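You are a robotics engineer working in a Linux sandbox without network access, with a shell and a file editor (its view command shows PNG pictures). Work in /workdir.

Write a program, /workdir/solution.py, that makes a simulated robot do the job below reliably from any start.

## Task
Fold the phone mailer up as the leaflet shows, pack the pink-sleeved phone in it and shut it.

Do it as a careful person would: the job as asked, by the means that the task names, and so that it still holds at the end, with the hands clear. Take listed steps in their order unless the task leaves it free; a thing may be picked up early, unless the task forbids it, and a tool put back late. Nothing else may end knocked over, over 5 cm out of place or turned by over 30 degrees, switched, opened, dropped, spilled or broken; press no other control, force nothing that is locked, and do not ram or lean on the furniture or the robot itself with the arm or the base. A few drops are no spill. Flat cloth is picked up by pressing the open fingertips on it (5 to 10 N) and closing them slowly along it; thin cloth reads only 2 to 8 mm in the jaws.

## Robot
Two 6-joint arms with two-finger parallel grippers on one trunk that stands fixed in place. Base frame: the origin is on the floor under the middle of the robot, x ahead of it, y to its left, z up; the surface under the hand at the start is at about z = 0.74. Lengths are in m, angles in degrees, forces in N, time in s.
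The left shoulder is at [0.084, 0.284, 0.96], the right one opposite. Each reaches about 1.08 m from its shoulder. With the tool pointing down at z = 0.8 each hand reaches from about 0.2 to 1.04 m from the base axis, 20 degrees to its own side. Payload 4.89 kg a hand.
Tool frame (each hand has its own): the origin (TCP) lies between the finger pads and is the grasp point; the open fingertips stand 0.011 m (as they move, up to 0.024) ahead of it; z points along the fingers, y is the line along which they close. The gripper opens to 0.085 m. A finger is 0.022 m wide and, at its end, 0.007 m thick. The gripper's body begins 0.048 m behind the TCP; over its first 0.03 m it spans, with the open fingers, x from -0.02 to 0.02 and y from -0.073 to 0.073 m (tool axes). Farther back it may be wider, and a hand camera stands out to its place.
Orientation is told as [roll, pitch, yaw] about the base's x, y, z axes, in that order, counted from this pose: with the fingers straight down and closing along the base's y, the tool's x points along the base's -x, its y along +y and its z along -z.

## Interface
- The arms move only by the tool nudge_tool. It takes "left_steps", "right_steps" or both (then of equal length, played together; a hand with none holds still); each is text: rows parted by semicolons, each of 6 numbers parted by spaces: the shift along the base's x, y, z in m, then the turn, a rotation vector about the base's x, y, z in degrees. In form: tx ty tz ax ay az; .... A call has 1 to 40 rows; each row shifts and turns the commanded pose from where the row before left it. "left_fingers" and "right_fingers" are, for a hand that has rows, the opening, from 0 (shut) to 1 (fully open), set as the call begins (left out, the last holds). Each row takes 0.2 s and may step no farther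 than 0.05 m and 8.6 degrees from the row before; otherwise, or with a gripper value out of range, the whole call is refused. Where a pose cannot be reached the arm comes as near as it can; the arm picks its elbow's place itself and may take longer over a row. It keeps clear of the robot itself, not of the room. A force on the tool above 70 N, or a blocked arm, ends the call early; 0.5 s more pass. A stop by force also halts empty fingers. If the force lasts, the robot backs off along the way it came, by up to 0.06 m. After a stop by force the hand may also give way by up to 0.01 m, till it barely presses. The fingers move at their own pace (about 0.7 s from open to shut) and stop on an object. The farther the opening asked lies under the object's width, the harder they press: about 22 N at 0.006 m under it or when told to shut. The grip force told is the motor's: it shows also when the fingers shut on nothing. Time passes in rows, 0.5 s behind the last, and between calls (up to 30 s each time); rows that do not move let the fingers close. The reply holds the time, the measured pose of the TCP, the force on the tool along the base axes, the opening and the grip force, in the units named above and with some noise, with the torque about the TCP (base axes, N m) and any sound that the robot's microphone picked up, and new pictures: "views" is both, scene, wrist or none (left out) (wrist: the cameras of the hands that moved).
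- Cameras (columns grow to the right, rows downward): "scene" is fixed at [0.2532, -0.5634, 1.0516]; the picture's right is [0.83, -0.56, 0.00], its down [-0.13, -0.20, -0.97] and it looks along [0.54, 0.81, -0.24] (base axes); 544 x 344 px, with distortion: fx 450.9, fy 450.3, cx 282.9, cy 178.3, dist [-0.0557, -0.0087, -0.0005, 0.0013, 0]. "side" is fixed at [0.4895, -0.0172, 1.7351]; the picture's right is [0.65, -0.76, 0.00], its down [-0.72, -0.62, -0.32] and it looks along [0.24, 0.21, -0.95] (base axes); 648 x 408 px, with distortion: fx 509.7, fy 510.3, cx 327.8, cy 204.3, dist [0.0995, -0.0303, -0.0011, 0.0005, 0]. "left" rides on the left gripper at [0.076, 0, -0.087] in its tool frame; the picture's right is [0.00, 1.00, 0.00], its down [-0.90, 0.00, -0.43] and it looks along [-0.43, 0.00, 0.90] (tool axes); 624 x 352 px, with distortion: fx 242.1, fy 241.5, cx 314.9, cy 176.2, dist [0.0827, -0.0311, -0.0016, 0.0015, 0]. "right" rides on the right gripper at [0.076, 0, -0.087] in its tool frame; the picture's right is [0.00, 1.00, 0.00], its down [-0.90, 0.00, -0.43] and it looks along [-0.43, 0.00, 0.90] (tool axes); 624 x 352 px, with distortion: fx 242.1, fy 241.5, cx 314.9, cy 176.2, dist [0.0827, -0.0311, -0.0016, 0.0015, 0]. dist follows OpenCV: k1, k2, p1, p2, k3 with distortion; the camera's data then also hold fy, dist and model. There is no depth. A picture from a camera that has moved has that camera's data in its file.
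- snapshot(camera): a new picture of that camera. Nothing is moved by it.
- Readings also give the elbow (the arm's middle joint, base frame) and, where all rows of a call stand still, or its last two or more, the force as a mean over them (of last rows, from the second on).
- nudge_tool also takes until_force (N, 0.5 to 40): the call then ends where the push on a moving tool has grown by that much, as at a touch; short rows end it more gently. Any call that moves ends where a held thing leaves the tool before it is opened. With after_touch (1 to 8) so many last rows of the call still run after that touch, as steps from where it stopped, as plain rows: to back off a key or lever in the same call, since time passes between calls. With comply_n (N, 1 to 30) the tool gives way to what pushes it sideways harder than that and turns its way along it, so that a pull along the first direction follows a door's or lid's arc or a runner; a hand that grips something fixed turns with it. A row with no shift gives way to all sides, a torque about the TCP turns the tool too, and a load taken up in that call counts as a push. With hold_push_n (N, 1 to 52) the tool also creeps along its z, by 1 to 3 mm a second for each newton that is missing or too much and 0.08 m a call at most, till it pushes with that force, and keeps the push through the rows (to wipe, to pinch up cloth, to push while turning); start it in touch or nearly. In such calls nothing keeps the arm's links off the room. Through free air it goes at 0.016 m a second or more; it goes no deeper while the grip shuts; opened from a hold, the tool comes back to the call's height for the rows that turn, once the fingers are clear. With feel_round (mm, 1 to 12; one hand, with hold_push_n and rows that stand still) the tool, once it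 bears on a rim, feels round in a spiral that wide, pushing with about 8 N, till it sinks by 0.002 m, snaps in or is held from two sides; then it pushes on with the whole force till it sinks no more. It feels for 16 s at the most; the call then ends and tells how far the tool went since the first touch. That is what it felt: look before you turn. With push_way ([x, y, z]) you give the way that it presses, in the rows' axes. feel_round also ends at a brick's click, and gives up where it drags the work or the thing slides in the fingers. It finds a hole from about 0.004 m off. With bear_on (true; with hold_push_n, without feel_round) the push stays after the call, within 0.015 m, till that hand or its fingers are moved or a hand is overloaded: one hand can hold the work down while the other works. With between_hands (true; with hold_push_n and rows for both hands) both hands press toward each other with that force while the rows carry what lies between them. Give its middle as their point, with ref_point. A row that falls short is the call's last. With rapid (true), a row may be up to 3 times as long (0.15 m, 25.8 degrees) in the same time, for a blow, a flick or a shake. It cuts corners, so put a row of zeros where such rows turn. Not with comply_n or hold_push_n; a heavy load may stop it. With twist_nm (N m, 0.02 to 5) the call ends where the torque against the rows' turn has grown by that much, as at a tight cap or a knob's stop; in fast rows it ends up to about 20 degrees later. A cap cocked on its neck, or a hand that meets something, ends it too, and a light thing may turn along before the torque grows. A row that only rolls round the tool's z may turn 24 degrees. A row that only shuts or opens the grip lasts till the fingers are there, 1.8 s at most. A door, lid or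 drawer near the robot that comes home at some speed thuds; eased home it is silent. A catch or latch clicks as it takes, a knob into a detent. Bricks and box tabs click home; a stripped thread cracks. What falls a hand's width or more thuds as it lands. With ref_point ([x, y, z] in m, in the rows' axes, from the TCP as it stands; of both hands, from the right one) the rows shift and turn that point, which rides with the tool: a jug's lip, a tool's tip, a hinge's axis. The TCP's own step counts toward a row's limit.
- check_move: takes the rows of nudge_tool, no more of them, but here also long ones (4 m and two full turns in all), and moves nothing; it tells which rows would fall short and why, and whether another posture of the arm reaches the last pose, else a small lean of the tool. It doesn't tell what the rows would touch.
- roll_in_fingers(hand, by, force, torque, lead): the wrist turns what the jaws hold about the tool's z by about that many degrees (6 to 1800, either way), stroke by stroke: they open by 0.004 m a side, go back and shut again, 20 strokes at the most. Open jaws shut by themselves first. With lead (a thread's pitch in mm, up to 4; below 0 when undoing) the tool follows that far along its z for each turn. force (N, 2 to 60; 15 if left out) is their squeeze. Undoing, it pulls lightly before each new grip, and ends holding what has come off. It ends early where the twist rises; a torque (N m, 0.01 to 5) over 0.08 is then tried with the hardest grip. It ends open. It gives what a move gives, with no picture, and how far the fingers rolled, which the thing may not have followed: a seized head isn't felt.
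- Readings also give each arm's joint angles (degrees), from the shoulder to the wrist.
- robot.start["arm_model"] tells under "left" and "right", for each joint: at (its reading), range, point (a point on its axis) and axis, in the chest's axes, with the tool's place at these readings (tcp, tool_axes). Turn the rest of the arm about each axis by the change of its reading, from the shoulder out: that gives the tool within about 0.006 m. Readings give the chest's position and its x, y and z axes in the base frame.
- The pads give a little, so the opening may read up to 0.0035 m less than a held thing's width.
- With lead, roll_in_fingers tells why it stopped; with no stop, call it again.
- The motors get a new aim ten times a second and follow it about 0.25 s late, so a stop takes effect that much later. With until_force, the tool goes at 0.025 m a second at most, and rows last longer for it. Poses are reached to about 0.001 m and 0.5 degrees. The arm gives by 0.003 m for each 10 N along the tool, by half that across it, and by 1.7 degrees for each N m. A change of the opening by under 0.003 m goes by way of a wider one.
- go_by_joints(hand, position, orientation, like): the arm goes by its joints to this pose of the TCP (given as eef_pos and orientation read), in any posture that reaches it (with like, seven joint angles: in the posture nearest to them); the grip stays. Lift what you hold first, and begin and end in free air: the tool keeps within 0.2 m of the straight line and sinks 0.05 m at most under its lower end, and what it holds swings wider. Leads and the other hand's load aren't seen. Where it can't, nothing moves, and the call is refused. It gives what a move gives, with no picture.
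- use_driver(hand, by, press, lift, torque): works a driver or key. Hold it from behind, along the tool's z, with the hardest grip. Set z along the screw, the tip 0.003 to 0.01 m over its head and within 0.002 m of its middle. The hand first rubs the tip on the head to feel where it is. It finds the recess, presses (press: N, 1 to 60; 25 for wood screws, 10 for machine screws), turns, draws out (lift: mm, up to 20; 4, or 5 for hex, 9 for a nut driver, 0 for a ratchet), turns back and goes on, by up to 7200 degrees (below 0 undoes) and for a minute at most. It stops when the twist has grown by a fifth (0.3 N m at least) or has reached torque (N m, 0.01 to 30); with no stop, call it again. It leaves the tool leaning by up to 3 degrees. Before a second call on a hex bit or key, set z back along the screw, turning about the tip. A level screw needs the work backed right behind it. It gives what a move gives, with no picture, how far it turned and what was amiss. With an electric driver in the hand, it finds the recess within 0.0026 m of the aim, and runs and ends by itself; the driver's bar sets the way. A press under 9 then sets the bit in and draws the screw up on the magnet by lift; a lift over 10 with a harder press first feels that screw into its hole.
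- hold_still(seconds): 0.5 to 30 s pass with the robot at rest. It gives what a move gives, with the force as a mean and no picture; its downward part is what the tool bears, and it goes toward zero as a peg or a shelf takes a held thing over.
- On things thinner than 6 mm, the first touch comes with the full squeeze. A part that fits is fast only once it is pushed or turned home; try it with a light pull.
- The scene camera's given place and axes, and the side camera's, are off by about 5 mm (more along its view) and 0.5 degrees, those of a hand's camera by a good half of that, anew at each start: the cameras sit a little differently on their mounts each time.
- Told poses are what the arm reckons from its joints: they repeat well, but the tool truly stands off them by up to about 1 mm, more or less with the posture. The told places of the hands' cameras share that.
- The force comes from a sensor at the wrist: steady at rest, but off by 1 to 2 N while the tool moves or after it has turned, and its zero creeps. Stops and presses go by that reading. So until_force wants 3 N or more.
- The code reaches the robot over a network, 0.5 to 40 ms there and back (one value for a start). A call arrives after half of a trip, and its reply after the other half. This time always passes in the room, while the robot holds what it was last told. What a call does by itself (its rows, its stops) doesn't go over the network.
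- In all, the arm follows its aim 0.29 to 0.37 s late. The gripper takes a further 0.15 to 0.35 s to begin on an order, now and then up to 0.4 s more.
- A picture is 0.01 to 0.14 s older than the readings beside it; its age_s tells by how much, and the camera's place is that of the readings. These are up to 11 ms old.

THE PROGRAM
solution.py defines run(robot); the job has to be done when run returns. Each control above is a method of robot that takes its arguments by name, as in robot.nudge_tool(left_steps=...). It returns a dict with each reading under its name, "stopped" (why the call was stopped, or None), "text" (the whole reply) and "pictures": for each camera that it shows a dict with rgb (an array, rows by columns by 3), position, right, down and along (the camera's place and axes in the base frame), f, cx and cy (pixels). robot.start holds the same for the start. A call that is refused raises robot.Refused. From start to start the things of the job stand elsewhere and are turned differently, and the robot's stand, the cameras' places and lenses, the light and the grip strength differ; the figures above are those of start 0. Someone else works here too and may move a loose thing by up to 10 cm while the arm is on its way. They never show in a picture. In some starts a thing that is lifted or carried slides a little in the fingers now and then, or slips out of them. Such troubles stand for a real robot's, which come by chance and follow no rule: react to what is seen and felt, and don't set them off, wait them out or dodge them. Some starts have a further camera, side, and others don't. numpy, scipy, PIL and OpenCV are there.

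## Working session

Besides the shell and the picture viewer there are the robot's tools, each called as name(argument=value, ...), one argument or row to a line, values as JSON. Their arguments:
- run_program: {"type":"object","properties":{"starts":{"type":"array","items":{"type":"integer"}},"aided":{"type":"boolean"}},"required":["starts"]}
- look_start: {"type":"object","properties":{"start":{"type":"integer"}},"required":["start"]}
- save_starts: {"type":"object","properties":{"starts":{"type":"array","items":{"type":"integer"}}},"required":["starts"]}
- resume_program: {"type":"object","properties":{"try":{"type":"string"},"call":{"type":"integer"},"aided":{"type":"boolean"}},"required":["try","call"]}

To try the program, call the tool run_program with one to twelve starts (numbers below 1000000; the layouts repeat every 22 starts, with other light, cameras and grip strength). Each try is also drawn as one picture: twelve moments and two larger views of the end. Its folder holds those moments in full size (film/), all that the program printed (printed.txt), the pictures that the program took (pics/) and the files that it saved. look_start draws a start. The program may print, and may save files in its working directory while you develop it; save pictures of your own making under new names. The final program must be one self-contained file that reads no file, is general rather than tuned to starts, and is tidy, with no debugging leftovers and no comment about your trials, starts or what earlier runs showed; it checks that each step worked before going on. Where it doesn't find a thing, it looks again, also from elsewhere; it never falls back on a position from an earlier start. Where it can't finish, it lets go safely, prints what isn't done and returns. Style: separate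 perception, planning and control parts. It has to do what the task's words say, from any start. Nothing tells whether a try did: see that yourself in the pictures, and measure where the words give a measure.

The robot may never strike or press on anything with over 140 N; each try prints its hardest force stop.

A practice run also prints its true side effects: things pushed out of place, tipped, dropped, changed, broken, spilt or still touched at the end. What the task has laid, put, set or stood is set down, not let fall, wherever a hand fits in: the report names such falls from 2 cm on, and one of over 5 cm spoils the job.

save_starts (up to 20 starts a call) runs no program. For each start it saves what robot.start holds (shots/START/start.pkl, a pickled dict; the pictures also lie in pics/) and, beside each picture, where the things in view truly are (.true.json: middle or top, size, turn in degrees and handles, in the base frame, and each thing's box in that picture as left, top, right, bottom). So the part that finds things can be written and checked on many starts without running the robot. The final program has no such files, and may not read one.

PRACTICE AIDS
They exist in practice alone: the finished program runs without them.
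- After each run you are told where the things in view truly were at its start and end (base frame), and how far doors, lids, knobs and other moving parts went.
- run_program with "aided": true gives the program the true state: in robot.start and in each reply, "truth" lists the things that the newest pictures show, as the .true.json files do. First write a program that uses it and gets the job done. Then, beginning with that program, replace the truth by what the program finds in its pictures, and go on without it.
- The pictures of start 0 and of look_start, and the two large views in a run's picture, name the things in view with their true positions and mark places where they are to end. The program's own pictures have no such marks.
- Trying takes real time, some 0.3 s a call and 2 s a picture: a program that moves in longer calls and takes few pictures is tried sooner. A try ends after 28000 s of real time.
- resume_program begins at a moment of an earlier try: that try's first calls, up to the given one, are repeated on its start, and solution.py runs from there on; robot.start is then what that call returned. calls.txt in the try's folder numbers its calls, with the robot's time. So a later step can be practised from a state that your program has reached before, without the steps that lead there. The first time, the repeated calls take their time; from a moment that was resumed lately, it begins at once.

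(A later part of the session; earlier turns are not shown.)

```bash
cd /workdir; cat src/b_see.py
```

```text
# ============================================================================
# Perception
# ============================================================================

# Hues are (log red/blue, log green^2/(red*blue)), counted from the table's grey.
CARD_HUE = vec(0.40, 0.055)
MAP_CELL = 5.0
MAP_X, MAP_Y = np.arange(-100, 1400, MAP_CELL), np.arange(-1200, 1200, MAP_CELL)

# Points along edges of the mailer: place, outward direction, and the heights of
# the edge's foot and top.
Edges = namedtuple('Edges', 'points outward foot top')


def edges_along(lines):
    """Edges from lines (start, end, foot, top) that have the mailer on their left."""
    rows = []
    for start, end, foot, top in lines:
        start, end = vec(*start, 0), vec(*end, 0)
        length = np.linalg.norm(end - start)
        if length >= 15:
            way = unit(end - start)
            rows += [(start + way * d, np.cross(way, Z), foot, top) for d in steps(5, length - 5, 5)]
    return Edges(*map(np.array, zip(*rows)))


def blank_edges():
    ends = np.roll(OUTLINE, -1, 0)
    return edges_along((a, b, 0, CARD) for a, b in zip(OUTLINE[:-1], ends))


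def tray_edges(rolled):
    """The edges that are fixed to the base once the walls stand and these sides are rolled."""
    lines = [((-98, -60.5), (98, -60.5), 1, 53)]
    for side in (1, -1):
        if side in rolled:
            lines.append(((104.5 * side, -56 * side), (104.5 * side, 56 * side), 1, RIM))
        else:
            corners = side * np.array([(158, -56), (214, -53), (214, 53), (158, 56)])
            lines += [(a, b, 0, CARD) for a, b in zip(corners, corners[1:])]
    return edges_along(lines)


def table_grey(hues):
    """The least warm of the common, nearly neutral hues."""
    counts, warm, green = np.histogram2d(*hues.T, (45, 24), ((-0.15, 0.3), (-0.1, 0.14)))
    counts = cv2.GaussianBlur(counts, (0, 0), 1.5)
    peaks = (counts == cv2.dilate(counts, np.ones((9, 9)))) & (counts >= 0.15 * counts.max())
    i, j = np.argwhere(peaks)[0]
    return vec(warm[i], green[j]) + 0.005


class View:
    """A picture with its camera, and what the colours of its pixels say."""

    def __init__(self, name, picture, mount=np.zeros(6), grey=None):
        self.name, self.picture, self.mount = name, picture, mount
        rgb = cv2.GaussianBlur(np.asarray(picture['rgb'], np.float32), (0, 0), 0.8) + 1
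        red, green, blue = np.moveaxis(np.log(rgb), 2, 0)
        hues = np.dstack([red - blue, 2 * green - red - blue])
        light = rgb.max(2) / np.percentile(rgb.max(2), 80)
        self.lit = light > 0.3
        self.grey = table_grey(hues[self.lit]) if grey is None else grey
        warm, green = np.moveaxis(hues - self.grey, 2, 0)
        self.off_card = np.hypot(warm - CARD_HUE[0], green - CARD_HUE[1])
        self.card = self.lit & (self.off_card < 0.13)
        self.bare = self.lit & (warm < 0.14) & (np.abs(green + 0.3 * np.minimum(warm, 0)) < 0.09)
        self.pink = (light > 0.6) & (green < -0.28) & (warm > 0.05) & (warm < 0.6)

    def camera(self, mount=None):
        """Position and axes, corrected by the mount's shift and turn."""
        mount = self.mount if mount is None else mount
        axes = np.array([self.picture[name] for name in ('right', 'down', 'along')])
        return 1000 * np.array(self.picture['position']) + mount[:3] @ axes, rotation(mount[3:]) @ axes

    def rays(self, points):
        position, axes = self.camera()
        return (points - position) @ axes.T

    def sample(self, image, points):
        """The image's values where the points are seen; NaN outside of the picture."""
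        lens, rays = self.picture, self.rays(np.asarray(points, float))
        depth = np.where(rays[..., 2] > 1, rays[..., 2], np.nan)
        x, y = rays[..., 0] / depth, rays[..., 1] / depth
        k1, k2, p1, p2, k3 = lens.get('dist', np.zeros(5))
        r2 = x * x + y * y
        scale = np.where(r2 < 2.4, 1 + r2 * (k1 + r2 * (k2 + r2 * k3)), np.nan)
        u = lens['f'] * (x * scale + 2 * p1 * x * y + p2 * (r2 + 2 * x * x)) + lens['cx']
        v = lens.get('fy', lens['f']) * (y * scale + p1 * (r2 + 2 * y * y) + 2 * p2 * x * y) + lens['cy']
        u, v = (np.nan_to_num(w, nan=-9).reshape(-1, w.shape[-1]).astype(np.float32) for w in (u, v))
        values = cv2.remap(np.asarray(image, np.float32), u, v, cv2.INTER_LINEAR, borderValue=np.nan)
        return values.reshape(depth.shape)

    def share(self, mask, points):
        """Which share of the points that can be seen lies in the mask."""
        values = self.sample(np.where(self.lit, mask, np.nan), points)
        seen = np.isfinite(values)
        return values[seen].mean() if seen.mean() > 0.3 else np.nan

    def silhouette(self, edges, frame):
        """The edges' points at the height at which they bound the mailer in this view."""
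        eye = frame.from_base(self.camera()[0])
        facing = ((eye - edges.points) * edges.outward).sum(1) > 0
        return edges.points + np.where(facing, edges.foot, edges.top)[:, None] * Z


def map_points(height):
    return grid(MAP_X, MAP_Y, [height]).reshape(len(MAP_X), len(MAP_Y), 3)


def map_of(views, kind, height):
    """A plan of the table's plane: the share of the views in which each cell is of this kind."""
    layers = np.array([view.sample(np.where(view.lit, getattr(view, kind), np.nan), map_points(height))
                       for view in views])
    return (np.nansum(layers, 0) / np.maximum(np.isfinite(layers).sum(0), 1)).astype(np.float32)


def map_lookup(plan, points):
    i = np.rint((points[..., 0] - MAP_X[0]) / MAP_CELL).astype(int)
    j = np.rint((points[..., 1] - MAP_Y[0]) / MAP_CELL).astype(int)
    return plan[np.clip(i, 0, plan.shape[0] - 1), np.clip(j, 0, plan.shape[1] - 1)]


def find_blank(views, height):
    """The rough frame of the flat blank anywhere on the table, or None."""
    evidence = map_of(views, 'card', height) - map_of(views, 'bare', height)
    half, best = 64, (0.0, None)
    for yaw in range(0, 360, 4):
        corners = spin(np.c_[OUTLINE, 0 * OUTLINE[:, 0]], vec(yaw))[0, :, 1::-1] / MAP_CELL + half
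        inside = cv2.fillPoly(np.zeros((2 * half + 1,) * 2, np.float32), [np.rint(corners).astype(np.int32)], 1)
        around = cv2.dilate(inside, np.ones((13, 13))) - inside
        scores = cv2.filter2D(evidence, -1, (inside / inside.sum() - around / around.sum()) / 2,
                              borderType=cv2.BORDER_CONSTANT)
        i, j = np.unravel_index(scores.argmax(), scores.shape)
        if scores[i, j] > best[0]:
            best = scores[i, j], Frame((MAP_X[i], MAP_Y[j], height), yaw)
    return best[1] if best[0] > 0.45 else None


def search_edges(view, edges, frame, distance, angle):
    """The frame near the given one that best puts card inside of the edges and none outside."""
    points, outward = view.silhouette(edges, frame)[::2], edges.outward[::2]
    shifts = np.arange(-distance, distance + 1, 4.0)
    shifts = grid(shifts, shifts, [0])
    card = np.where(view.lit, view.card, np.nan)
    best = -np.inf, frame
    for yaw in frame.yaw + np.arange(-angle, angle + 1, 2.0):
        inner, outer = (view.sample(card, spin(points + way * outward, vec(yaw)) + (frame.origin + shifts)[:, None])
                        for way in (-5, 5))
        scores = np.nansum(inner - outer, 1)
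        if scores.max() > best[0]:
            best = scores.max(), Frame(frame.origin + shifts[scores.argmax()], yaw)
    return best[1]


def trace_edges(view, edges, frame, width):
    """Which edge points show within this width of their place, their heights and their rays."""
    points = view.silhouette(edges, frame)
    offsets = np.arange(-width - 4, width + 4.1, 0.5)
    profiles = view.sample(np.where(view.lit, view.off_card, np.nan),
                           frame.to_base(points[:, None] + offsets[:, None] * edges.outward[:, None]))
    means = np.lib.stride_tricks.sliding_window_view(profiles, 8, 1).mean(-1)
    inner, outer = means[:, :-9], means[:, 9:]
    rise = np.nan_to_num(np.where(inner < 0.25 * outer + 0.08, outer - inner, 0))
    peak = rise.argmax(1)
    found = np.flatnonzero((rise.max(1) > 0.13) & (peak > 0) & (peak < rise.shape[1] - 1))
    seen = points[found] + offsets[8 + peak[found], None] * edges.outward[found]
    return found, points[found, 2], view.rays(frame.to_base(seen))


def fit_edges(views, edges, frame, calibrate=False):
    """Fit the frame, and with calibrate the cameras' mounts, to the edges in the views.

    Returns the frame and the number of edge points that agree with it.
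    """
    names = sorted({view.name for view in views}) if calibrate else []
    spread = np.tile([3, 3, 3, 0.3, 0.3, 0.3], len(names))

    def mount_of(view, values):
        return values[3:].reshape(-1, 6)[names.index(view.name)] if calibrate else view.mount

    def misses(values):
        trial, parts = Frame((*values[:2], frame.origin[2]), values[2]), []
        for view, (found, heights, rays) in zip(views, traces):
            position, axes = view.camera(mount_of(view, values))
            ways = rays @ axes
            hits = position + ways * ((trial.origin[2] + heights - position[2]) / ways[:, 2])[:, None]
            parts.append(((trial.from_base(hits) - edges.points[found]) * edges.outward[found]).sum(1))
        return np.concatenate(parts)

    def residuals(values):
        miss = misses(values)
        return np.r_[np.sign(miss) * np.sqrt(np.log1p(miss ** 2)), 2 * values[3:] / spread,
                     0.05 * (values[:3] - first[:3])]

    values = first = np.r_[frame.origin[:2], frame.yaw, 0 * spread]
    for width in (9, 5, 3):
        for view in views:
            view.mount = mount_of(view, values)
        traces = [trace_edges(view, edges, frame, width) for view in views]
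        values = least_squares(residuals, values, x_scale='jac', max_nfev=30).x
        frame = Frame((*values[:2], frame.origin[2]), values[2])
    for view in views:
        view.mount = mount_of(view, values)
    return frame, int((np.abs(misses(values)) < 1.5).sum())


def find_table_edge(views, blank):
    """The frame on the table's edge between robot and blank, x into the table; or None."""
    height = blank.origin[2]
    top = np.minimum(map_of(views, 'bare', height) + map_of(views, 'card', height), 1)
    beyond = map_of(views, 'lit', height) - top
    line = grid([0], np.arange(-450, 451, 10.0), [0])
    depths = np.arange(60, 420, 2.0)
    best = 0.0, None
    for yaw in azimuth(blank.origin) + np.arange(-75, 75, 0.5):
        inward = heading(yaw)
        points = spin(line, vec(yaw)) + (blank.origin - depths[:, None] * inward)[:, None]
        scores = sum(map_lookup(top, points + way * inward) * map_lookup(beyond, points - way * inward)
                     for way in (3, 7, 15)).mean(1) / 3
        if scores.max() > best[0]:
            best = scores.max(), Frame(blank.origin - depths[scores.argmax()] * inward, yaw)
    return best[1] if best[0] > 0.2 else None


def find_phone(view, height, near=None):
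    """The phone's frame, x along it, where it lies on a surface of this height; or None."""
    level = height + PHONE_HEIGHT - 2
    if near is None:
        pink = cv2.blur(map_of([view], 'pink', level), (21, 21))
        near = map_points(level)[np.unravel_index(pink.argmax(), pink.shape)]
    cells = np.arange(-130, 131, 2.0)
    points = grid(near[0] + cells, near[1] + cells, [level])
    pink = np.nan_to_num(view.sample(view.pink, points.reshape(len(cells), -1, 3))) > 0.5
    pink = cv2.morphologyEx(pink.astype(np.uint8), cv2.MORPH_OPEN, np.ones((3, 3), np.uint8))
    if pink.sum() < 350:
        return None
    corners = cv2.boxPoints(cv2.minAreaRect(points[pink.ravel() > 0, :2].astype(np.float32)))
    across, along = sorted([corners[1] - corners[0], corners[2] - corners[1]], key=np.linalg.norm)
    whole = abs(np.linalg.norm(across) - PHONE_WIDTH) < 14 and abs(np.linalg.norm(along) - PHONE_LENGTH) < 22
    return Sighting(Frame((*corners.mean(0), height), azimuth(along)), whole)


Sighting = namedtuple('Sighting', 'frame whole')
```

```bash
cd /workdir; cat src/c_paths.py; cat src/d_plan.py
```

```text
# ============================================================================
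# Planning: paths of the fingertips, in the box frame
# ============================================================================

FRONT = -90         # azimuth of the box's front
LID_BACK = 25       # how far the lid leans back once the back wall stands

# A stretch of motion: poses to pass, the opening to take at its start, mm for
# each row, and seconds to stay at its end so that a crease takes its set.
Move = namedtuple('Move', 'poses grip speed dwell', defaults=(None, 40, 0))
# A fingertip that pins the box down, and the force that it is to feel.
Hold = namedtuple('Hold', 'point axes force')


def attitude(camera, lean_x=0.0, lean_y=0.0):
    """Fingers down with the camera at this azimuth, then the wrist leaning toward x and y."""
    x = heading(camera)
    return rotation(-lean_y * X) @ rotation(lean_x * Y) @ np.c_[x, np.cross(x, Z), -Z]


def outside(side):
    return FRONT + 90 * side


def tip_ahead(opening):
    """How far the fingertips' ends stand ahead of the TCP."""
    return np.sqrt(57.5 ** 2 - (opening / 2 - 5.7) ** 2) - 33.2


def tip_corners(axes):
    """The corners of the shut fingertips' end, from its middle."""
    return grid([-11, 11], [-7, 7], [0]) @ axes.T


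def tip_extent(axes, way):
    return (tip_corners(axes) @ way).max()


def face_on(point, axes, push, overlap=0):
    """The pose in which the shut fingers' face toward `push` meets the point, that far from their end."""
    corners = tip_corners(axes)
    lead = corners @ push
    middle = corners[lead > lead.max() - 3].mean(0)
    return point + axes[:, 2] * overlap - middle - push * (lead.max() - middle @ push), axes


def raised(pose, by):
    return pose[0] + by, pose[1]


class Crease:
    """A level crease through a point; its panel lies toward `outward` at angle 0."""

    def __init__(self, x, y, outward):
        self.origin, self.outward = vec(x, y, CARD / 2), outward
        self.axis = np.cross(outward, Z)

    def radial(self, angle):
        return self.outward * cosd(angle) + Z * sind(angle)

    def tangent(self, angle):
        return self.radial(angle + 90)

    def point(self, angle, radius, along=0.0, above=-CARD / 2):
        return self.origin + radius * self.radial(angle) + above * self.tangent(angle) + along * self.axis


def park_pose(side):
    """Where the working hand waits and looks between two folds."""
    return vec(160 * side, -60, 170), attitude(FRONT)


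def back_wall_hold(side):
    return Hold(vec(0, -30, CARD), attitude(FRONT, -35 * side, -20), vec(-2 * side, -8, 30))


def front_wall_hold(side):
    return Hold(vec(5 * side, 14, CARD), attitude(FRONT, -35 * side), vec(0, 8, 30))


def base_hold(side):
    return Hold(vec(-45 * side, -3, CARD), attitude(outside(-side), -15 * side), vec(-6 * side, 0, 30))


def rim_hold(side):
    return Hold(vec(-107 * side, -5, RIM - 2), attitude(outside(-side), -16 * side), vec(-2 * side, 0, 32))


def hold_moves(hold):
    """Over the place, just above the card, and pressing."""
    touch = hold.point + Z * tip_extent(hold.axes, -Z)
    above = vec(*touch[:2], max(touch[2] + 30, 85))
    return [Move([(above, hold.axes)], grip=0), Move([(touch + 5 * Z, hold.axes)], speed=10),
            Move([(touch - 5 * Z, hold.axes)], speed=3)]


class EdgeLift:
    """Lifting a flat panel by friction, with a fingertip's face pressed against its edge."""

    def __init__(self, crease, radius, along, normal, axes, force, top):
        self.crease, self.radius, self.along, self.normal = crease, radius, along, normal
        self.axes, self.force, self.top = axes, force, top

    def pose(self, angle, squeeze):
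        turn = rotation(self.crease.axis * angle)
        edge = np.cross(Z, self.normal)
        follow = aligning(edge, turn @ edge)
        point = self.crease.point(angle, self.radius, self.along) + turn @ (0.3 * Z - squeeze * self.normal)
        return face_on(point, follow @ self.axes, -follow @ self.normal)

    def approach(self):
        return Move([raised(self.pose(0, -9), 60 * Z), self.pose(0, -7)], grip=0)

    def lift(self, squeeze):
        return Move([self.pose(angle, squeeze) for angle in steps(0, self.top, min(10, 800 / self.radius))[1:]])

    def leave(self):
        return Move([self.pose(self.top, -6)], speed=10)

    def moves(self):
        return [self.approach(), self.lift(5), self.leave()]


class Overfold:
    """Pressing a wall far past upright, so that it springs back to about upright."""

    def __init__(self, crease, along, axes, start, top):
        self.crease, self.along, self.axes, self.start, self.top = crease, along, axes, start, top

    def pose(self, angle):
        push = self.crease.tangent(angle)
        point = self.crease.point(angle, np.interp(angle, [100, 170], [34, 40]), self.along, -1)
        return point - push * tip_extent(self.axes, push), self.axes

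    def sweep(self, first, last):
        return Move([self.pose(angle) for angle in steps(first, last, 10)])

    def wall_angle(self, pose):
        """The angle of the wall under a fingertip that is truly at this pose."""
        corners = tip_corners(pose[1]) + pose[0] - self.crease.origin
        out, up = corners @ self.crease.outward, corners[:, 2]
        return np.degrees(np.arctan2(up, out) + np.arcsin(CARD / 2 / np.hypot(out, up))).max() - 3

    def moves(self):
        return [self.sweep(self.start, self.top + 20), self.sweep(self.top + 20, 75)]


# A wall's fold: the lift of an edge, the moves that raise it, its overfold and the way out.
WallFold = namedtuple('WallFold', 'lift rise overfold leave')


def back_wall_fold(side):
    """The back wall is raised by the lid, whose wing has an edge that a finger can get under."""
    crease, normal = Crease(0, 59, Y), unit((15 * side, 43, 0))
    along, radius, camera = 113 * side, 101.7, FRONT - 19 * side
    lift = EdgeLift(Crease(0, 112, Y), radius, along, normal, attitude(camera), 12, 38)
    pushing, pressing = attitude(camera, 25 * side), attitude(FRONT, 30 * side, 15)

    def at_lid(wall, squeeze):
        lid = wall + np.interp(wall, [0, 12], [11, 21])
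        point = crease.point(wall, 53, along, 0) + (radius - squeeze) * crease.radial(lid)
        return face_on(point - CARD / 2 * crease.tangent(lid), pushing, -normal, 15)

    def at_wall(angle, radius, along):
        return face_on(crease.point(angle, radius, along * side, 1), pressing, crease.tangent(angle))

    rise = [Move([raised(at_lid(0, -12), 40 * Z), at_lid(0, -8)], speed=25),
            Move([at_lid(angle, 2) for angle in steps(0, 68, 5)]),
            Move([at_wall(108, 125, 100), at_wall(102, 42, 55)], speed=15)]
    overfold = Overfold(crease, 50 * side, pressing, 102, 151)
    leave = Move([raised(overfold.pose(75), vec(60 * side, 40, 0)), (vec(185 * side, 115, 80), attitude(FRONT, 15 * side))])
    return WallFold(lift, rise, overfold, leave)


def front_wall_fold(side):
    crease, along, radius = Crease(0, -59, -Y), -35 * side, 53
    lift = EdgeLift(crease, radius, along, -Y, attitude(FRONT), 15, 48)
    pushing = attitude(FRONT, 0, -15)

    def at_edge(angle, squeeze):
        return face_on(crease.point(angle, radius - squeeze, along), pushing, -pushing[:, 0], 9)

    def at_face(angle):
        axes = attitude(FRONT, side * np.interp(angle, [80, 110], [0, 25]), -15)
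        return face_on(crease.point(angle, 43, along, 1), axes, crease.tangent(angle))

    rise = [Move([raised(at_edge(18, -10), 20 * Z), raised(at_edge(18, 0), -8 * Y)], speed=20),
            Move([at_edge(angle, np.interp(angle, [40, 60], [3, 0])) for angle in steps(18, 70, 10)]
                 + [at_face(angle) for angle in steps(80, 110, 10)])]
    overfold = Overfold(crease, along, at_face(110)[1], 115, 149)
    leave = Move([raised(overfold.pose(75), vec(0, -20, 10)), (vec(70 * side, -105, 90), attitude(FRONT, 15 * side))])
    return WallFold(lift, rise, overfold, leave)


def ear_moves(side, end):
    """Sweep the ear at the front (end -1) or back (+1) in, nearly flat against its wall."""
    hinge = vec(100 * side, 59 * end, 0)

    def pose(angle, off=0):
        axes = attitude(FRONT, side * np.interp(angle, [80, 130], [48, 35]),
                        -end * np.interp(angle, [100, 150], [0, 18]))
        radial = vec(side * cosd(angle), -end * sind(angle), 0)
        push = vec(-side * sind(angle), -end * cosd(angle), 0)
        corners = tip_corners(axes)
        leading = corners[np.argmax(corners @ push)]
        radius = np.interp(angle, [0, 90, 140], [42, 35, 40]) - leading @ radial * np.interp(angle, [90, 140], [0, 1])
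        point = hinge + radius * radial - push * (leading @ push + 1 + off)
        point[2] = tip_extent(axes, -Z) + np.interp(angle, [30, 90], [12, 6.5])
        return point, axes

    start = pose(-48, 8)
    return [Move([(start[0] + vec(20 * side, 18 * end, 70), attitude(FRONT, 30 * side)),
                  raised(start, 15 * end * Y)], grip=0),
            Move([pose(angle) for angle in steps(-48, 166, 12)], dwell=10),
            Move([pose(angle) for angle in steps(166, 75, 15)[1:]]
                 + [(pose(75)[0] + vec(45 * side, 0, 70), attitude(FRONT, 30 * side))])]


def upright_moves(side):
    """Press the ears' tops down, which pulls the front and back walls upright."""
    moves = []
    for end in (1, -1):
        axes = attitude(outside(side), 0, -8 * (end > 0))
        over, near, top, down, up = ((vec(96 * side, y * end, z), axes)
                                     for y, z in ((34, 80), (34, 60), (33, 54), (26, 48.5), (26, 80)))
        moves += [Move([over, near], grip=0), Move([top, down], speed=3), Move([up])]
    return moves


def side_lift(side):
    return EdgeLift(Crease(159 * side, 0, side * X), 54, 0, side * X, attitude(outside(side)), 12, 56)


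def side_raise_moves(side):
    """Raise the side wall by its lifted inner half, then crease its top over the ears."""
    crease, axes = Crease(103 * side, 0, side * X), attitude(outside(side))

    def pose(wall, strip, inner, squeeze=2):
        bend = crease.origin + 53.3 * crease.radial(wall) + 6.7 * crease.radial(wall + strip)
        angle = wall + strip + inner
        push = crease.tangent(angle)
        if angle < 80:
            return face_on(bend + (50 - squeeze) * crease.radial(angle) - CARD / 2 * push, axes, -side * X, 13)
        return bend + 37 * crease.radial(angle) - push * (tip_extent(axes, push) + 0.5), axes

    def at(x, z, lean):
        leaning = attitude(outside(side), lean * side)
        return vec(x * side, 0, z) + 11 * leaning[:, 0], leaning

    start = pose(0, 0, 17, 0)
    return [Move([raised(start, vec(15 * side, 0, 30)), raised(start, 10 * side * X)], speed=25),
            Move([pose(0, 0, 17)], speed=6),
            Move([pose(wall, 0.55 * min(wall, 20), 17 + 0.85 * min(wall, 20)) for wall in steps(0, 40, 7)[1:]]
                 + [pose(wall, 11, 30, 0) for wall in steps(40, 90, 7)[1:]]),
            Move([at(139, 92, 0), at(184, 80, 0), at(185, 64, 25)], speed=20),
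            Move([at(104, 64, 25)], speed=12),
            Move([at(96, 62, 15), at(90, 56, 0), at(88, 47, 0)], speed=4, dwell=8),
            Move([at(90, 60, 0), at(110, 90, 0), at(150, 120, 0)], speed=15)]


def side_roll_moves(side):
    """Take the side wall between the open fingers, bring it upright and pinch it low down."""
    def pose(x, z, lean, opening):
        half = max(opening, 9.7) / 2
        return vec(side * (x - half * cosd(lean)), 0, z + half * sind(lean)), attitude(FRONT, lean * side)

    moves = [Move([pose(200, 85, 35, 55), pose(190, 40, 48, 55)], grip=55),
             Move([pose(x, z, 48, 55) for x, z in ((150, 39), (125, 35), (105, 28))], speed=8)]
    for lean, opening, z in ((30, 48, 28), (15, 40, 28), (0, 35, 22), (0, 35, 6), (0, 22, 6), (0, 14, 6), (0, 8, 6)):
        moves.append(Move([pose(104.8, z, lean, opening)] * 2, opening, 6))
    low = pose(104.8, 6, 0, 0)
    return moves + [Move([low] * 3, 13), Move([low] * 3, 24), Move([raised(low, 80 * Z)])]


def side_seat_moves(side):
    """Press the rolled wall's top, so that its tabs click into their slots."""
    over, near, down, clear = ((vec(98 * side, 0, z), attitude(outside(side))) for z in (110, 64, 47, 100))
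    return [Move([over], grip=0), Move([near]), Move([down], speed=3, dwell=3), Move([near, clear], speed=10)]


def on_lid(back, x, ahead, up, axes):
    """A pose given from the lid's crease in the axes of the lid, which leans back by this angle."""
    lean = rotation(-back * X)
    return vec(0, 61, 54.4) + lean @ vec(x, -ahead, up), lean @ axes


# A fold in the shut fingers: the moves up to the grip, and those after it.
GripFold = namedtuple('GripFold', 'take fold')


def wing_fold(side):
    """Twist the wing forward in the fingers, then pinch it flat against the lid."""
    axes = attitude(outside(side), 35 * side)

    def twisted(angle, out=0):
        turn = rotation(-side * angle * Z)
        point = vec(92 * side, 0, 72) + turn @ (16 * side * X - axes[:, 2] * out)
        return on_lid(LID_BACK, point[0], -point[1], point[2], turn @ axes)

    def astride(x, ahead, opening):
        return on_lid(LID_BACK, x * side, ahead + opening / 2, 72, attitude(outside(side), 48 * side))

    take = [Move([raised(twisted(0, 50), vec(12 * side, -30, 0)), twisted(0, 45)], grip=50),
            Move([twisted(0)], speed=20), Move([twisted(0)] * 4, grip=0)]
    fold = [Move([twisted(angle) for angle in np.r_[steps(0, 115, 8)[1:], steps(115, 62, 8)[1:]]]),
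            Move([twisted(62)] * 3, grip=30), Move([twisted(62, 50)], speed=20),
            Move([astride(150, 5, 34), astride(138, -8, 34)], grip=34), Move([astride(85, -6, 34)], speed=8),
            Move([astride(80, -2, 26)] * 2 + [astride(66, -2, 26)], 26, 6),
            Move([astride(66, -2, 16)] * 3, 16), Move([astride(66, -2, 9)] * 3, 7, dwell=4),
            Move([astride(66, -2, 28)] * 2, 28, 5), Move([astride(66, -3, 56)] * 2, 56, 5),
            Move([astride(135, -3, 56)])]
    return GripFold(take, fold)


def flap_fold(side):
    """Bend the tuck flap forward, but not so far that it would not press on the front wall."""
    def pose(back, lean, above=10):
        axes = attitude(outside(side), 0, -lean)
        return on_lid(back, 45 * side, 0, 115, np.eye(3))[0] - axes[:, 2] * above, axes

    start = pose(LID_BACK + 6, 0)
    take = [Move([raised(start, vec(100 * side, -20, 45)), raised(start, 45 * Z)], grip=70),
            Move([start], speed=20), Move([start] * 4, grip=0)]
    fold = [Move([pose(LID_BACK + 6 + 24 * share, 45 * share) for share in steps(0, 1, 0.1)[1:]]
                 + [pose(LID_BACK + 30 * share, 22 + 23 * share) for share in steps(1, 0, 0.15)[1:]]),
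            Move([pose(LID_BACK, 22)] * 3, grip=40),
            Move([pose(LID_BACK, 22, 60), raised(pose(LID_BACK, 22, 60), 100 * side * X)])]
    return GripFold(take, fold)


def shut_moves(side):
    """Swing the lid down with one finger on it and one on the flap, then press it home."""
    opening, x = 36, -15 * side

    def way(angle):
        return vec(0, -sind(angle), cosd(angle))

    def pose(lid, lead=None):
        flap = lid + np.interp(lid, [-LID_BACK, 15 - LID_BACK, 15, 45, 58], [50, 65, 78, 92, 110])
        lead = np.interp(lid, [0, 58], [1, 3.5]) if lead is None else lead
        axes = attitude(outside(side), 0, -np.interp(lid, [-10, 30, 45, 60, 72], [18, 0, 0, 11, 23]))
        push = way(flap + 90)
        corners = -np.sign(axes[1, 1]) * np.outer([opening / 2, opening / 2 + 7], axes[:, 1])
        contact = vec(x, 61, 54.4) + 115 * way(lid) + 25 * way(flap) + push * (lead - CARD / 2)
        return contact - corners[np.argmax(corners @ push)], axes

    def pressing(z):
        return vec(x, -33 - opening / 2 * cosd(30), z - opening / 2 * sind(30)), attitude(outside(side), 0, -30)

    start = pose(-LID_BACK, -15)
    return [Move([raised(start, vec(100 * side, -80, 45)), raised(start, vec(0, -30, 45)), start], grip=opening),
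            Move([pose(lid) for lid in steps(-LID_BACK, 73, 6)[1:]], speed=12),
            Move([raised(pose(73), vec(0, -14, -2))], speed=4),
            Move([pressing(75), pressing(54)], speed=6, dwell=8),
            Move([pressing(62)], speed=3), Move([pressing(130)])]


def drag_pose(side, z, turn=0.0):
    """The open fingertips on the outer side wall, the panel that follows them best."""
    return vec(130 * side, 0, z), attitude(outside(side) + turn)


def carry_pose(camera, z=0.0):
    """The fingers astride the standing front wall."""
    return vec(0, -59, 22 + z), attitude(camera)


def stage_poses(stage, side):
    """All poses of the working hand and of the holding hand in one of the four stages."""
    moves, holds = [Move([park_pose(side)])], [base_hold(side)]
    if stage == 0:
        holds += [back_wall_hold(side), front_wall_hold(side)]
        for fold in (back_wall_fold(side), front_wall_fold(side)):
            moves += fold.lift.moves() + fold.rise + fold.overfold.moves() + [fold.leave]
    if stage in (0, 1):
        moves += ear_moves(side, -1) + ear_moves(side, 1)
    if stage in (1, 2):
        moves += (upright_moves(side) + side_lift(side).moves() + side_raise_moves(side)
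                  + side_roll_moves(side) + side_seat_moves(side))
    if stage in (2, 3):
        moves += sum(wing_fold(side), [])
    if stage == 3:
        holds.append(rim_hold(side))
        moves += sum(flap_fold(side), []) + shut_moves(side)
    return [[pose for move in part for pose in move.poses] for part in (moves, sum(map(hold_moves, holds), []))]


# ============================================================================
# Planning: the arms' reach, and where the box is worked on
# ============================================================================

SHOULDERS = {'left': vec(60, 420, 960), 'right': vec(60, -420, 960)}
STRETCH_LIMIT = 802     # from shoulder to wrist; the straight arm has 817
STRETCH_EASY = 770
ROLL_LIMIT = 166        # of the last joint

# Where the box lies in one stage, on which of its sides the work is, and by which hand.
Station = namedtuple('Station', 'frame side hand')


def arm_state(hand, tips, cameras, ways):
    """The arm's stretch and its last joint's angle for fingertips with these tool x and z axes."""
    sign = 1 if hand == 'right' else -1
    wrist = tips - 266 * ways - SHOULDERS[hand]
    swing = (np.arctan2(wrist[..., 1], wrist[..., 0])
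             - np.arcsin(sign * 134 / np.maximum(np.hypot(wrist[..., 0], wrist[..., 1]), 134)))
    out = np.stack([np.cos(swing), np.sin(swing), 0 * swing], -1)
    link = np.cross(ways, np.cross(Z, out))
    link /= np.linalg.norm(link, axis=-1, keepdims=True)
    joint = wrist - 100 * link
    roll = np.arctan2((np.cross(cameras, link) * ways).sum(-1), -(link * cameras).sum(-1))
    return np.hypot((joint * out).sum(-1), joint[..., 2]), np.degrees(roll)


def pose_state(hand, pose):
    return arm_state(hand, pose[0], pose[1][:, 0], pose[1][:, 2])


def strain(hand, poses, origins, yaws):
    """How hard it is for the arm to pass these poses with the box at each place; inf if it cannot."""
    tips, cameras, ways = (spin(part, yaws) for part in zip(*[(p, axes[:, 0], axes[:, 2]) for p, axes in poses]))
    stretch, roll = arm_state(hand, tips + origins[:, None], cameras, ways)
    near = np.abs(np.diff(cameras, axis=1)).max(-1) < 0.6
    wraps = (near & (np.abs(np.diff(roll, axis=1)) > 180)).any(1)
    most, turn = stretch.max(1), np.abs(roll).max(1)
    cost = (np.maximum(most - STRETCH_EASY, 0) / 8) ** 2 + (np.maximum(turn - 150, 0) / 8) ** 2
    return np.where((most > STRETCH_LIMIT) | (stretch.min(1) < 280) | (turn > ROLL_LIMIT) | wraps, np.inf, cost)


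def can_reach(hand, poses, frame=BASE):
    return np.isfinite(strain(hand, poses, frame.origin[None], vec(frame.yaw))[0])


def station_costs(stage, side, hand, origins, yaws, edge):
    """For each place of the box: the cost of doing a stage there, with this hand on this side."""
    work, hold = stage_poses(stage, side)
    corners = spin(grid([-105, 105], [-61, 61], [0]), yaws) + origins[:, None]
    overhang = np.maximum(-edge.from_base(corners)[..., 0].min(1) + 4, 0)
    across = spin([side * X], yaws)[:, 0] @ unit(SHOULDERS[hand] - SHOULDERS[other(hand)])
    costs = np.where((overhang > (0 if stage == 3 else 45)) | (across < 0.3), np.inf, (overhang / 15) ** 2)
    for arm, poses in ((other(hand), hold), (hand, work[::12]), (hand, work)):
        open_ = np.isfinite(costs)
        extra = strain(arm, poses, origins[open_], yaws[open_])
        costs[open_] += extra if len(poses) != len(work[::12]) else np.where(np.isfinite(extra), 0, np.inf)
    return costs
```

```bash
cd /workdir; cat dev/lib.py; cat dev/e4.py; cat mk.sh
```

```text
import numpy as np, cv2, json, time
from scipy.spatial.transform import Rotation as Rot
np.set_printoptions(precision=1, suppress=True, linewidth=200)
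R0=np.diag([-1.,1,-1])
X,Y,Z=np.eye(3)
def A(*v): return np.array(v,float)
def rv(v): return Rot.from_rotvec(np.radians(np.array(v,float))).as_matrix()
def unit(v): v=np.array(v,float); return v/np.linalg.norm(v)
def sind(a): return np.sin(np.radians(a))
def cosd(a): return np.cos(np.radians(a))
def fmt(v): return ' '.join('%.1f'%x for x in v)
def att(cam,lx=0,ly=0):
    """tool attitude in box frame: camera side at azimuth cam (deg), top leaning toward +x by lx, +y by ly"""
    x=A(cosd(cam),sind(cam),0); R=np.c_[x,np.cross(-Z,x),-Z]
    return rv([-ly,0,0])@rv([0,lx,0])@R
def ahead(g):
    "tip ahead of TCP for opening g (mm)"
    return 24+np.sqrt(57.5**2-(g/2-5.7)**2)-57.2
def corners(R,g=0,side=0):
    "fingertip corners relative to tip centre; side=+-1 only that finger (tool y sign)"
    ys=[-(g/2+7),g/2+7] if side==0 else [side*g/2,side*(g/2+7)]
    return np.array([R@A(a,b,0) for a in(-11,11) for b in ys])
def sup(R,n,g=0,side=0): return (corners(R,g,side)@n).max()
class Stop(Exception): pass
class Bot:
    """box frame, mm. pose = (tip centre, R)"""
    def __init__(s,robot):
        s.r=robot; s.last=robot.start; s.cmd={}; s.truth={}; s.g={}
        for h in('left','right'):
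            s.cmd[h]=s.raw(h); s.g[h]=max(0,s.last[h+'_opening']*1000)
            f=np.array(s.last[h+'_ft_force'])
            if np.linalg.norm(f)>8: s.cmd[h]=(s.cmd[h][0]-f*0.38e-3,s.cmd[h][1])
        s.note(robot.start)
    def note(s,rep):
        if 'left_eef_pos' in rep: s.last=rep
        tr=rep.get('truth'); s.fresh=set()
        if tr:
            for t in tr: s.truth[t['name']]=t; s.fresh.add(t['name'])
        return rep
    def raw(s,h):
        return np.array(s.last[h+'_eef_pos'],float), Rot.from_euler('xyz',s.last[h+'_orientation'],degrees=True).as_matrix()@R0
    def F(s,h): return s.Rb.T@np.array(s.last[h+'_ft_force'])
    def world(s,h,pose):
        p,R=pose; R=s.Rb@R
        return s.ob+s.Rb@np.array(p,float)/1000-R[:,2]*ahead(s.g[h])/1000,R
    def local(s,h,pose,g=None):
        p,R=pose
        return s.Rb.T@(p+R[:,2]*ahead(s.g[h] if g is None else g)/1000-s.ob)*1000, s.Rb.T@R
    def at(s,h): return s.local(h,s.cmd[h])
    def meas(s,h): return s.local(h,s.raw(h),max(0,s.last[h+'_opening']*1000))
    def rows(s,start,path,v,w):
        p,R=start; out=[]
        for q,Q in path:
            d=q-p; r=np.degrees(Rot.from_matrix(Q@R.T).as_rotvec())
            n=int(max(1,np.ceil(np.linalg.norm(d)*1000/v-1e-6),np.ceil(np.linalg.norm(r)/w-1e-6)))
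            out+=[np.r_[d/n,r/n]]*n; p,R=q,Q
        return out
    def go(s,paths,g={},v=40,w=8.0,tag=None,**kw):
        s.g.update(g)
        paths={h:[s.world(h,q) for q in p] for h,p in paths.items()}
        rows={h:s.rows(s.cmd[h],p,v,w) for h,p in paths.items()}
        n=max(len(r) for r in rows.values())
        for h in rows: rows[h]+= [np.zeros(6)]*(n-len(rows[h]))
        for i in range(0,n,40):
            a={h+'_steps':';'.join(' '.join('%.5f'%x for x in r) for r in rows[h][i:i+40]) for h in rows}
            if i==0:
                for h,f in g.items(): a[h+'_fingers']=min(1,f/85)
            rep=s.note(s.r.nudge_tool(**a,**kw))
            extra=[l for l in rep['text'].split('\n') if not l.startswith(('time_s','left_','right_','chest','left joints','right joints'))]
            extra=[l[:160] for l in extra if 'changed by as much' not in l and 'stops so far' not in l]
            if extra: print('   !!',extra)
            if rep['stopped'] and 'passed its limit' in rep['stopped']: raise Stop()
            if rep['stopped']: break
        for h in paths:
            s.cmd[h]=paths[h][-1]
        if rep['stopped'] and 'left the tool' in rep['stopped']:
            want={h:[s.at(h)] for h in s.cmd}
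            for h in s.cmd: s.cmd[h]=s.raw(h)
            return s.go(want,v=v,w=w,tag=tag)
        if rep['stopped']:
            for h in s.cmd: s.cmd[h]=s.raw(h)
        for h in paths:
            if not rep['stopped'] and np.linalg.norm(s.raw(h)[0]-s.cmd[h][0])>0.012+0.0007*np.linalg.norm(s.F(h)):
                print('SHORT',tag,h,s.meas(h)[0],s.at(h)[0]); raise Stop()
        if tag: s.say(tag,*list(paths)[-1:])
        return rep
    def say(s,tag,*hs):
        print(f"[{tag}] t={s.last['time_s']:.0f}",*[f"{h[0].upper()} {fmt(s.meas(h)[0])} F {fmt(s.F(h))}"+(' o %.1f'%(s.last[h+'_opening']*1000) if s.last[h+'_opening']>0.002 else '') for h in hs or('left','right')])
    def mv(s,h,*path,g=None,**kw): return s.go({h:list(path)},{} if g is None else {h:g},**kw)
    def shift(s,h,d,**kw):
        p,R=s.at(h); return s.mv(h,(p+d,R),**kw)
    def frame(s,m=None):
        m=m or s.truth['phone mailer']; s.Rb=rv([0,0,m['yaw']]); s.ob=A(m['centre'][0],m['centre'][1],0.740)
        L={'front wall':(0,-59),'back wall':(0,59),'left outer wall':(-103,0),'right outer wall':(103,0)}
        if all(abs(t.get('now',0))<2 for n,t in s.truth.items() if 'outer' in n or 'top' in n):
            L.update({'left wall top':(-156.3,0),'right wall top':(156.3,0),'left inner wall':(-163,0),'right inner wall':(163,0)})
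        P=[(L[n[13:]],t['pivot'][:2]) for n,t in s.truth.items() if n[13:] in L and n in s.fresh]+[((0,0),m['centre'][:2])]
        a=np.array([complex(*p[0]) for p in P])/1000; c=np.array([complex(*p[1]) for p in P])
        r=((c-c.mean())*np.conj(a-a.mean())).sum(); r=r+2e-2*np.exp(1j*np.radians(m['yaw'])); r/=abs(r); o=c.mean()-r*a.mean()
        s.Rb=rv([0,0,np.degrees(np.angle(r))]); s.ob=A(o.real,o.imag,0.740)
    def angles(s,tag='',cams=('side',)):
        fr=set()
        for c in cams:
            s.note(s.r.snapshot(camera=c)); fr|=s.fresh
        m=s.truth['phone mailer']
        ab=lambda n:''.join(w[0] for w in n[13:].split()).upper()
        old=s.__dict__.setdefault('old',{}); ch=[]
        for n in sorted(fr):
            if 'now' in s.truth[n] and abs(s.truth[n]['now']-old.get(n,0))>1: old[n]=s.truth[n]['now']; ch.append('%s=%.0f'%(ab(n),old[n]))
        bx=(*(s.Rb.T@(np.array(m['centre'])-s.ob)*1000).round(),m['yaw'],m['tilt'])
        print('  <%s>'%tag,*(['box',*bx] if bx!=old.get('bx') else []),*ch); old['bx']=bx
    def press(s,h,want,tag=None,n=3):
        "servo the resting force on the tool to want (box frame), given zero f0"
        for i in range(n):
            e=want-(s.F(h)-s.f0[h])
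            if np.abs(e).max()<2: break
            s.shift(h,-e*0.36,v=4)
        if tag: s.say(tag,h)
    def hold(s,h,xy,R,N=22,lat=(0,0),z0=3):
        z=z0+sup(R,-Z)
        s.mv(h,(A(*xy,z+60),R),(A(*xy,z+4),R),g=0)
        s.f0=getattr(s,'f0',{}); s.f0[h]=s.F(h)
        s.mv(h,(A(*xy,z-5),R),v=3)
        s.press(h,A(*lat,N),'hold')
    def unhold(s,h):
        p,R=s.meas(h); s.mv(h,(p,s.at(h)[1]),(p+Z*25,s.at(h)[1]),v=8)

def run(robot):
    b=Bot(robot)
    if 'phone mailer' not in b.truth or robot.start['time_s']>0: b.note(robot.snapshot(camera='side'))
    try: main(b)
    except Stop: print('stopped early')
def main(b):
    R,L='right','left'
    b.frame()
    b.go({L:[(A(-40,-30,150),att(-90,-35))],R:[(A(130,220,150),att(-109))]},{L:0,R:0})
    back_wall(b,R,L,1); front_wall(b,R,L,1)
    ear(b,R,1,-1); ear(b,R,1,1); swap(b,R,1)
    ear(b,L,-1,-1); ear(b,L,-1,1); upright(b,L,-1); side_wall(b,L,-1); swap(b,L,-1)
    side_wall(b,R,1); wing(b,R,1); swap(b,R,1); wing(b,L,-1); flap(b,L,-1)
    b.unhold(R); b.mv(R,(A(40,0,110),att(-90,20)),(A(200,0,150),att(-90,20)))
    shut(b,R,L,1)
#!/bin/bash
cd /workdir; cat dev/lib.py "$@" > solution.py
```

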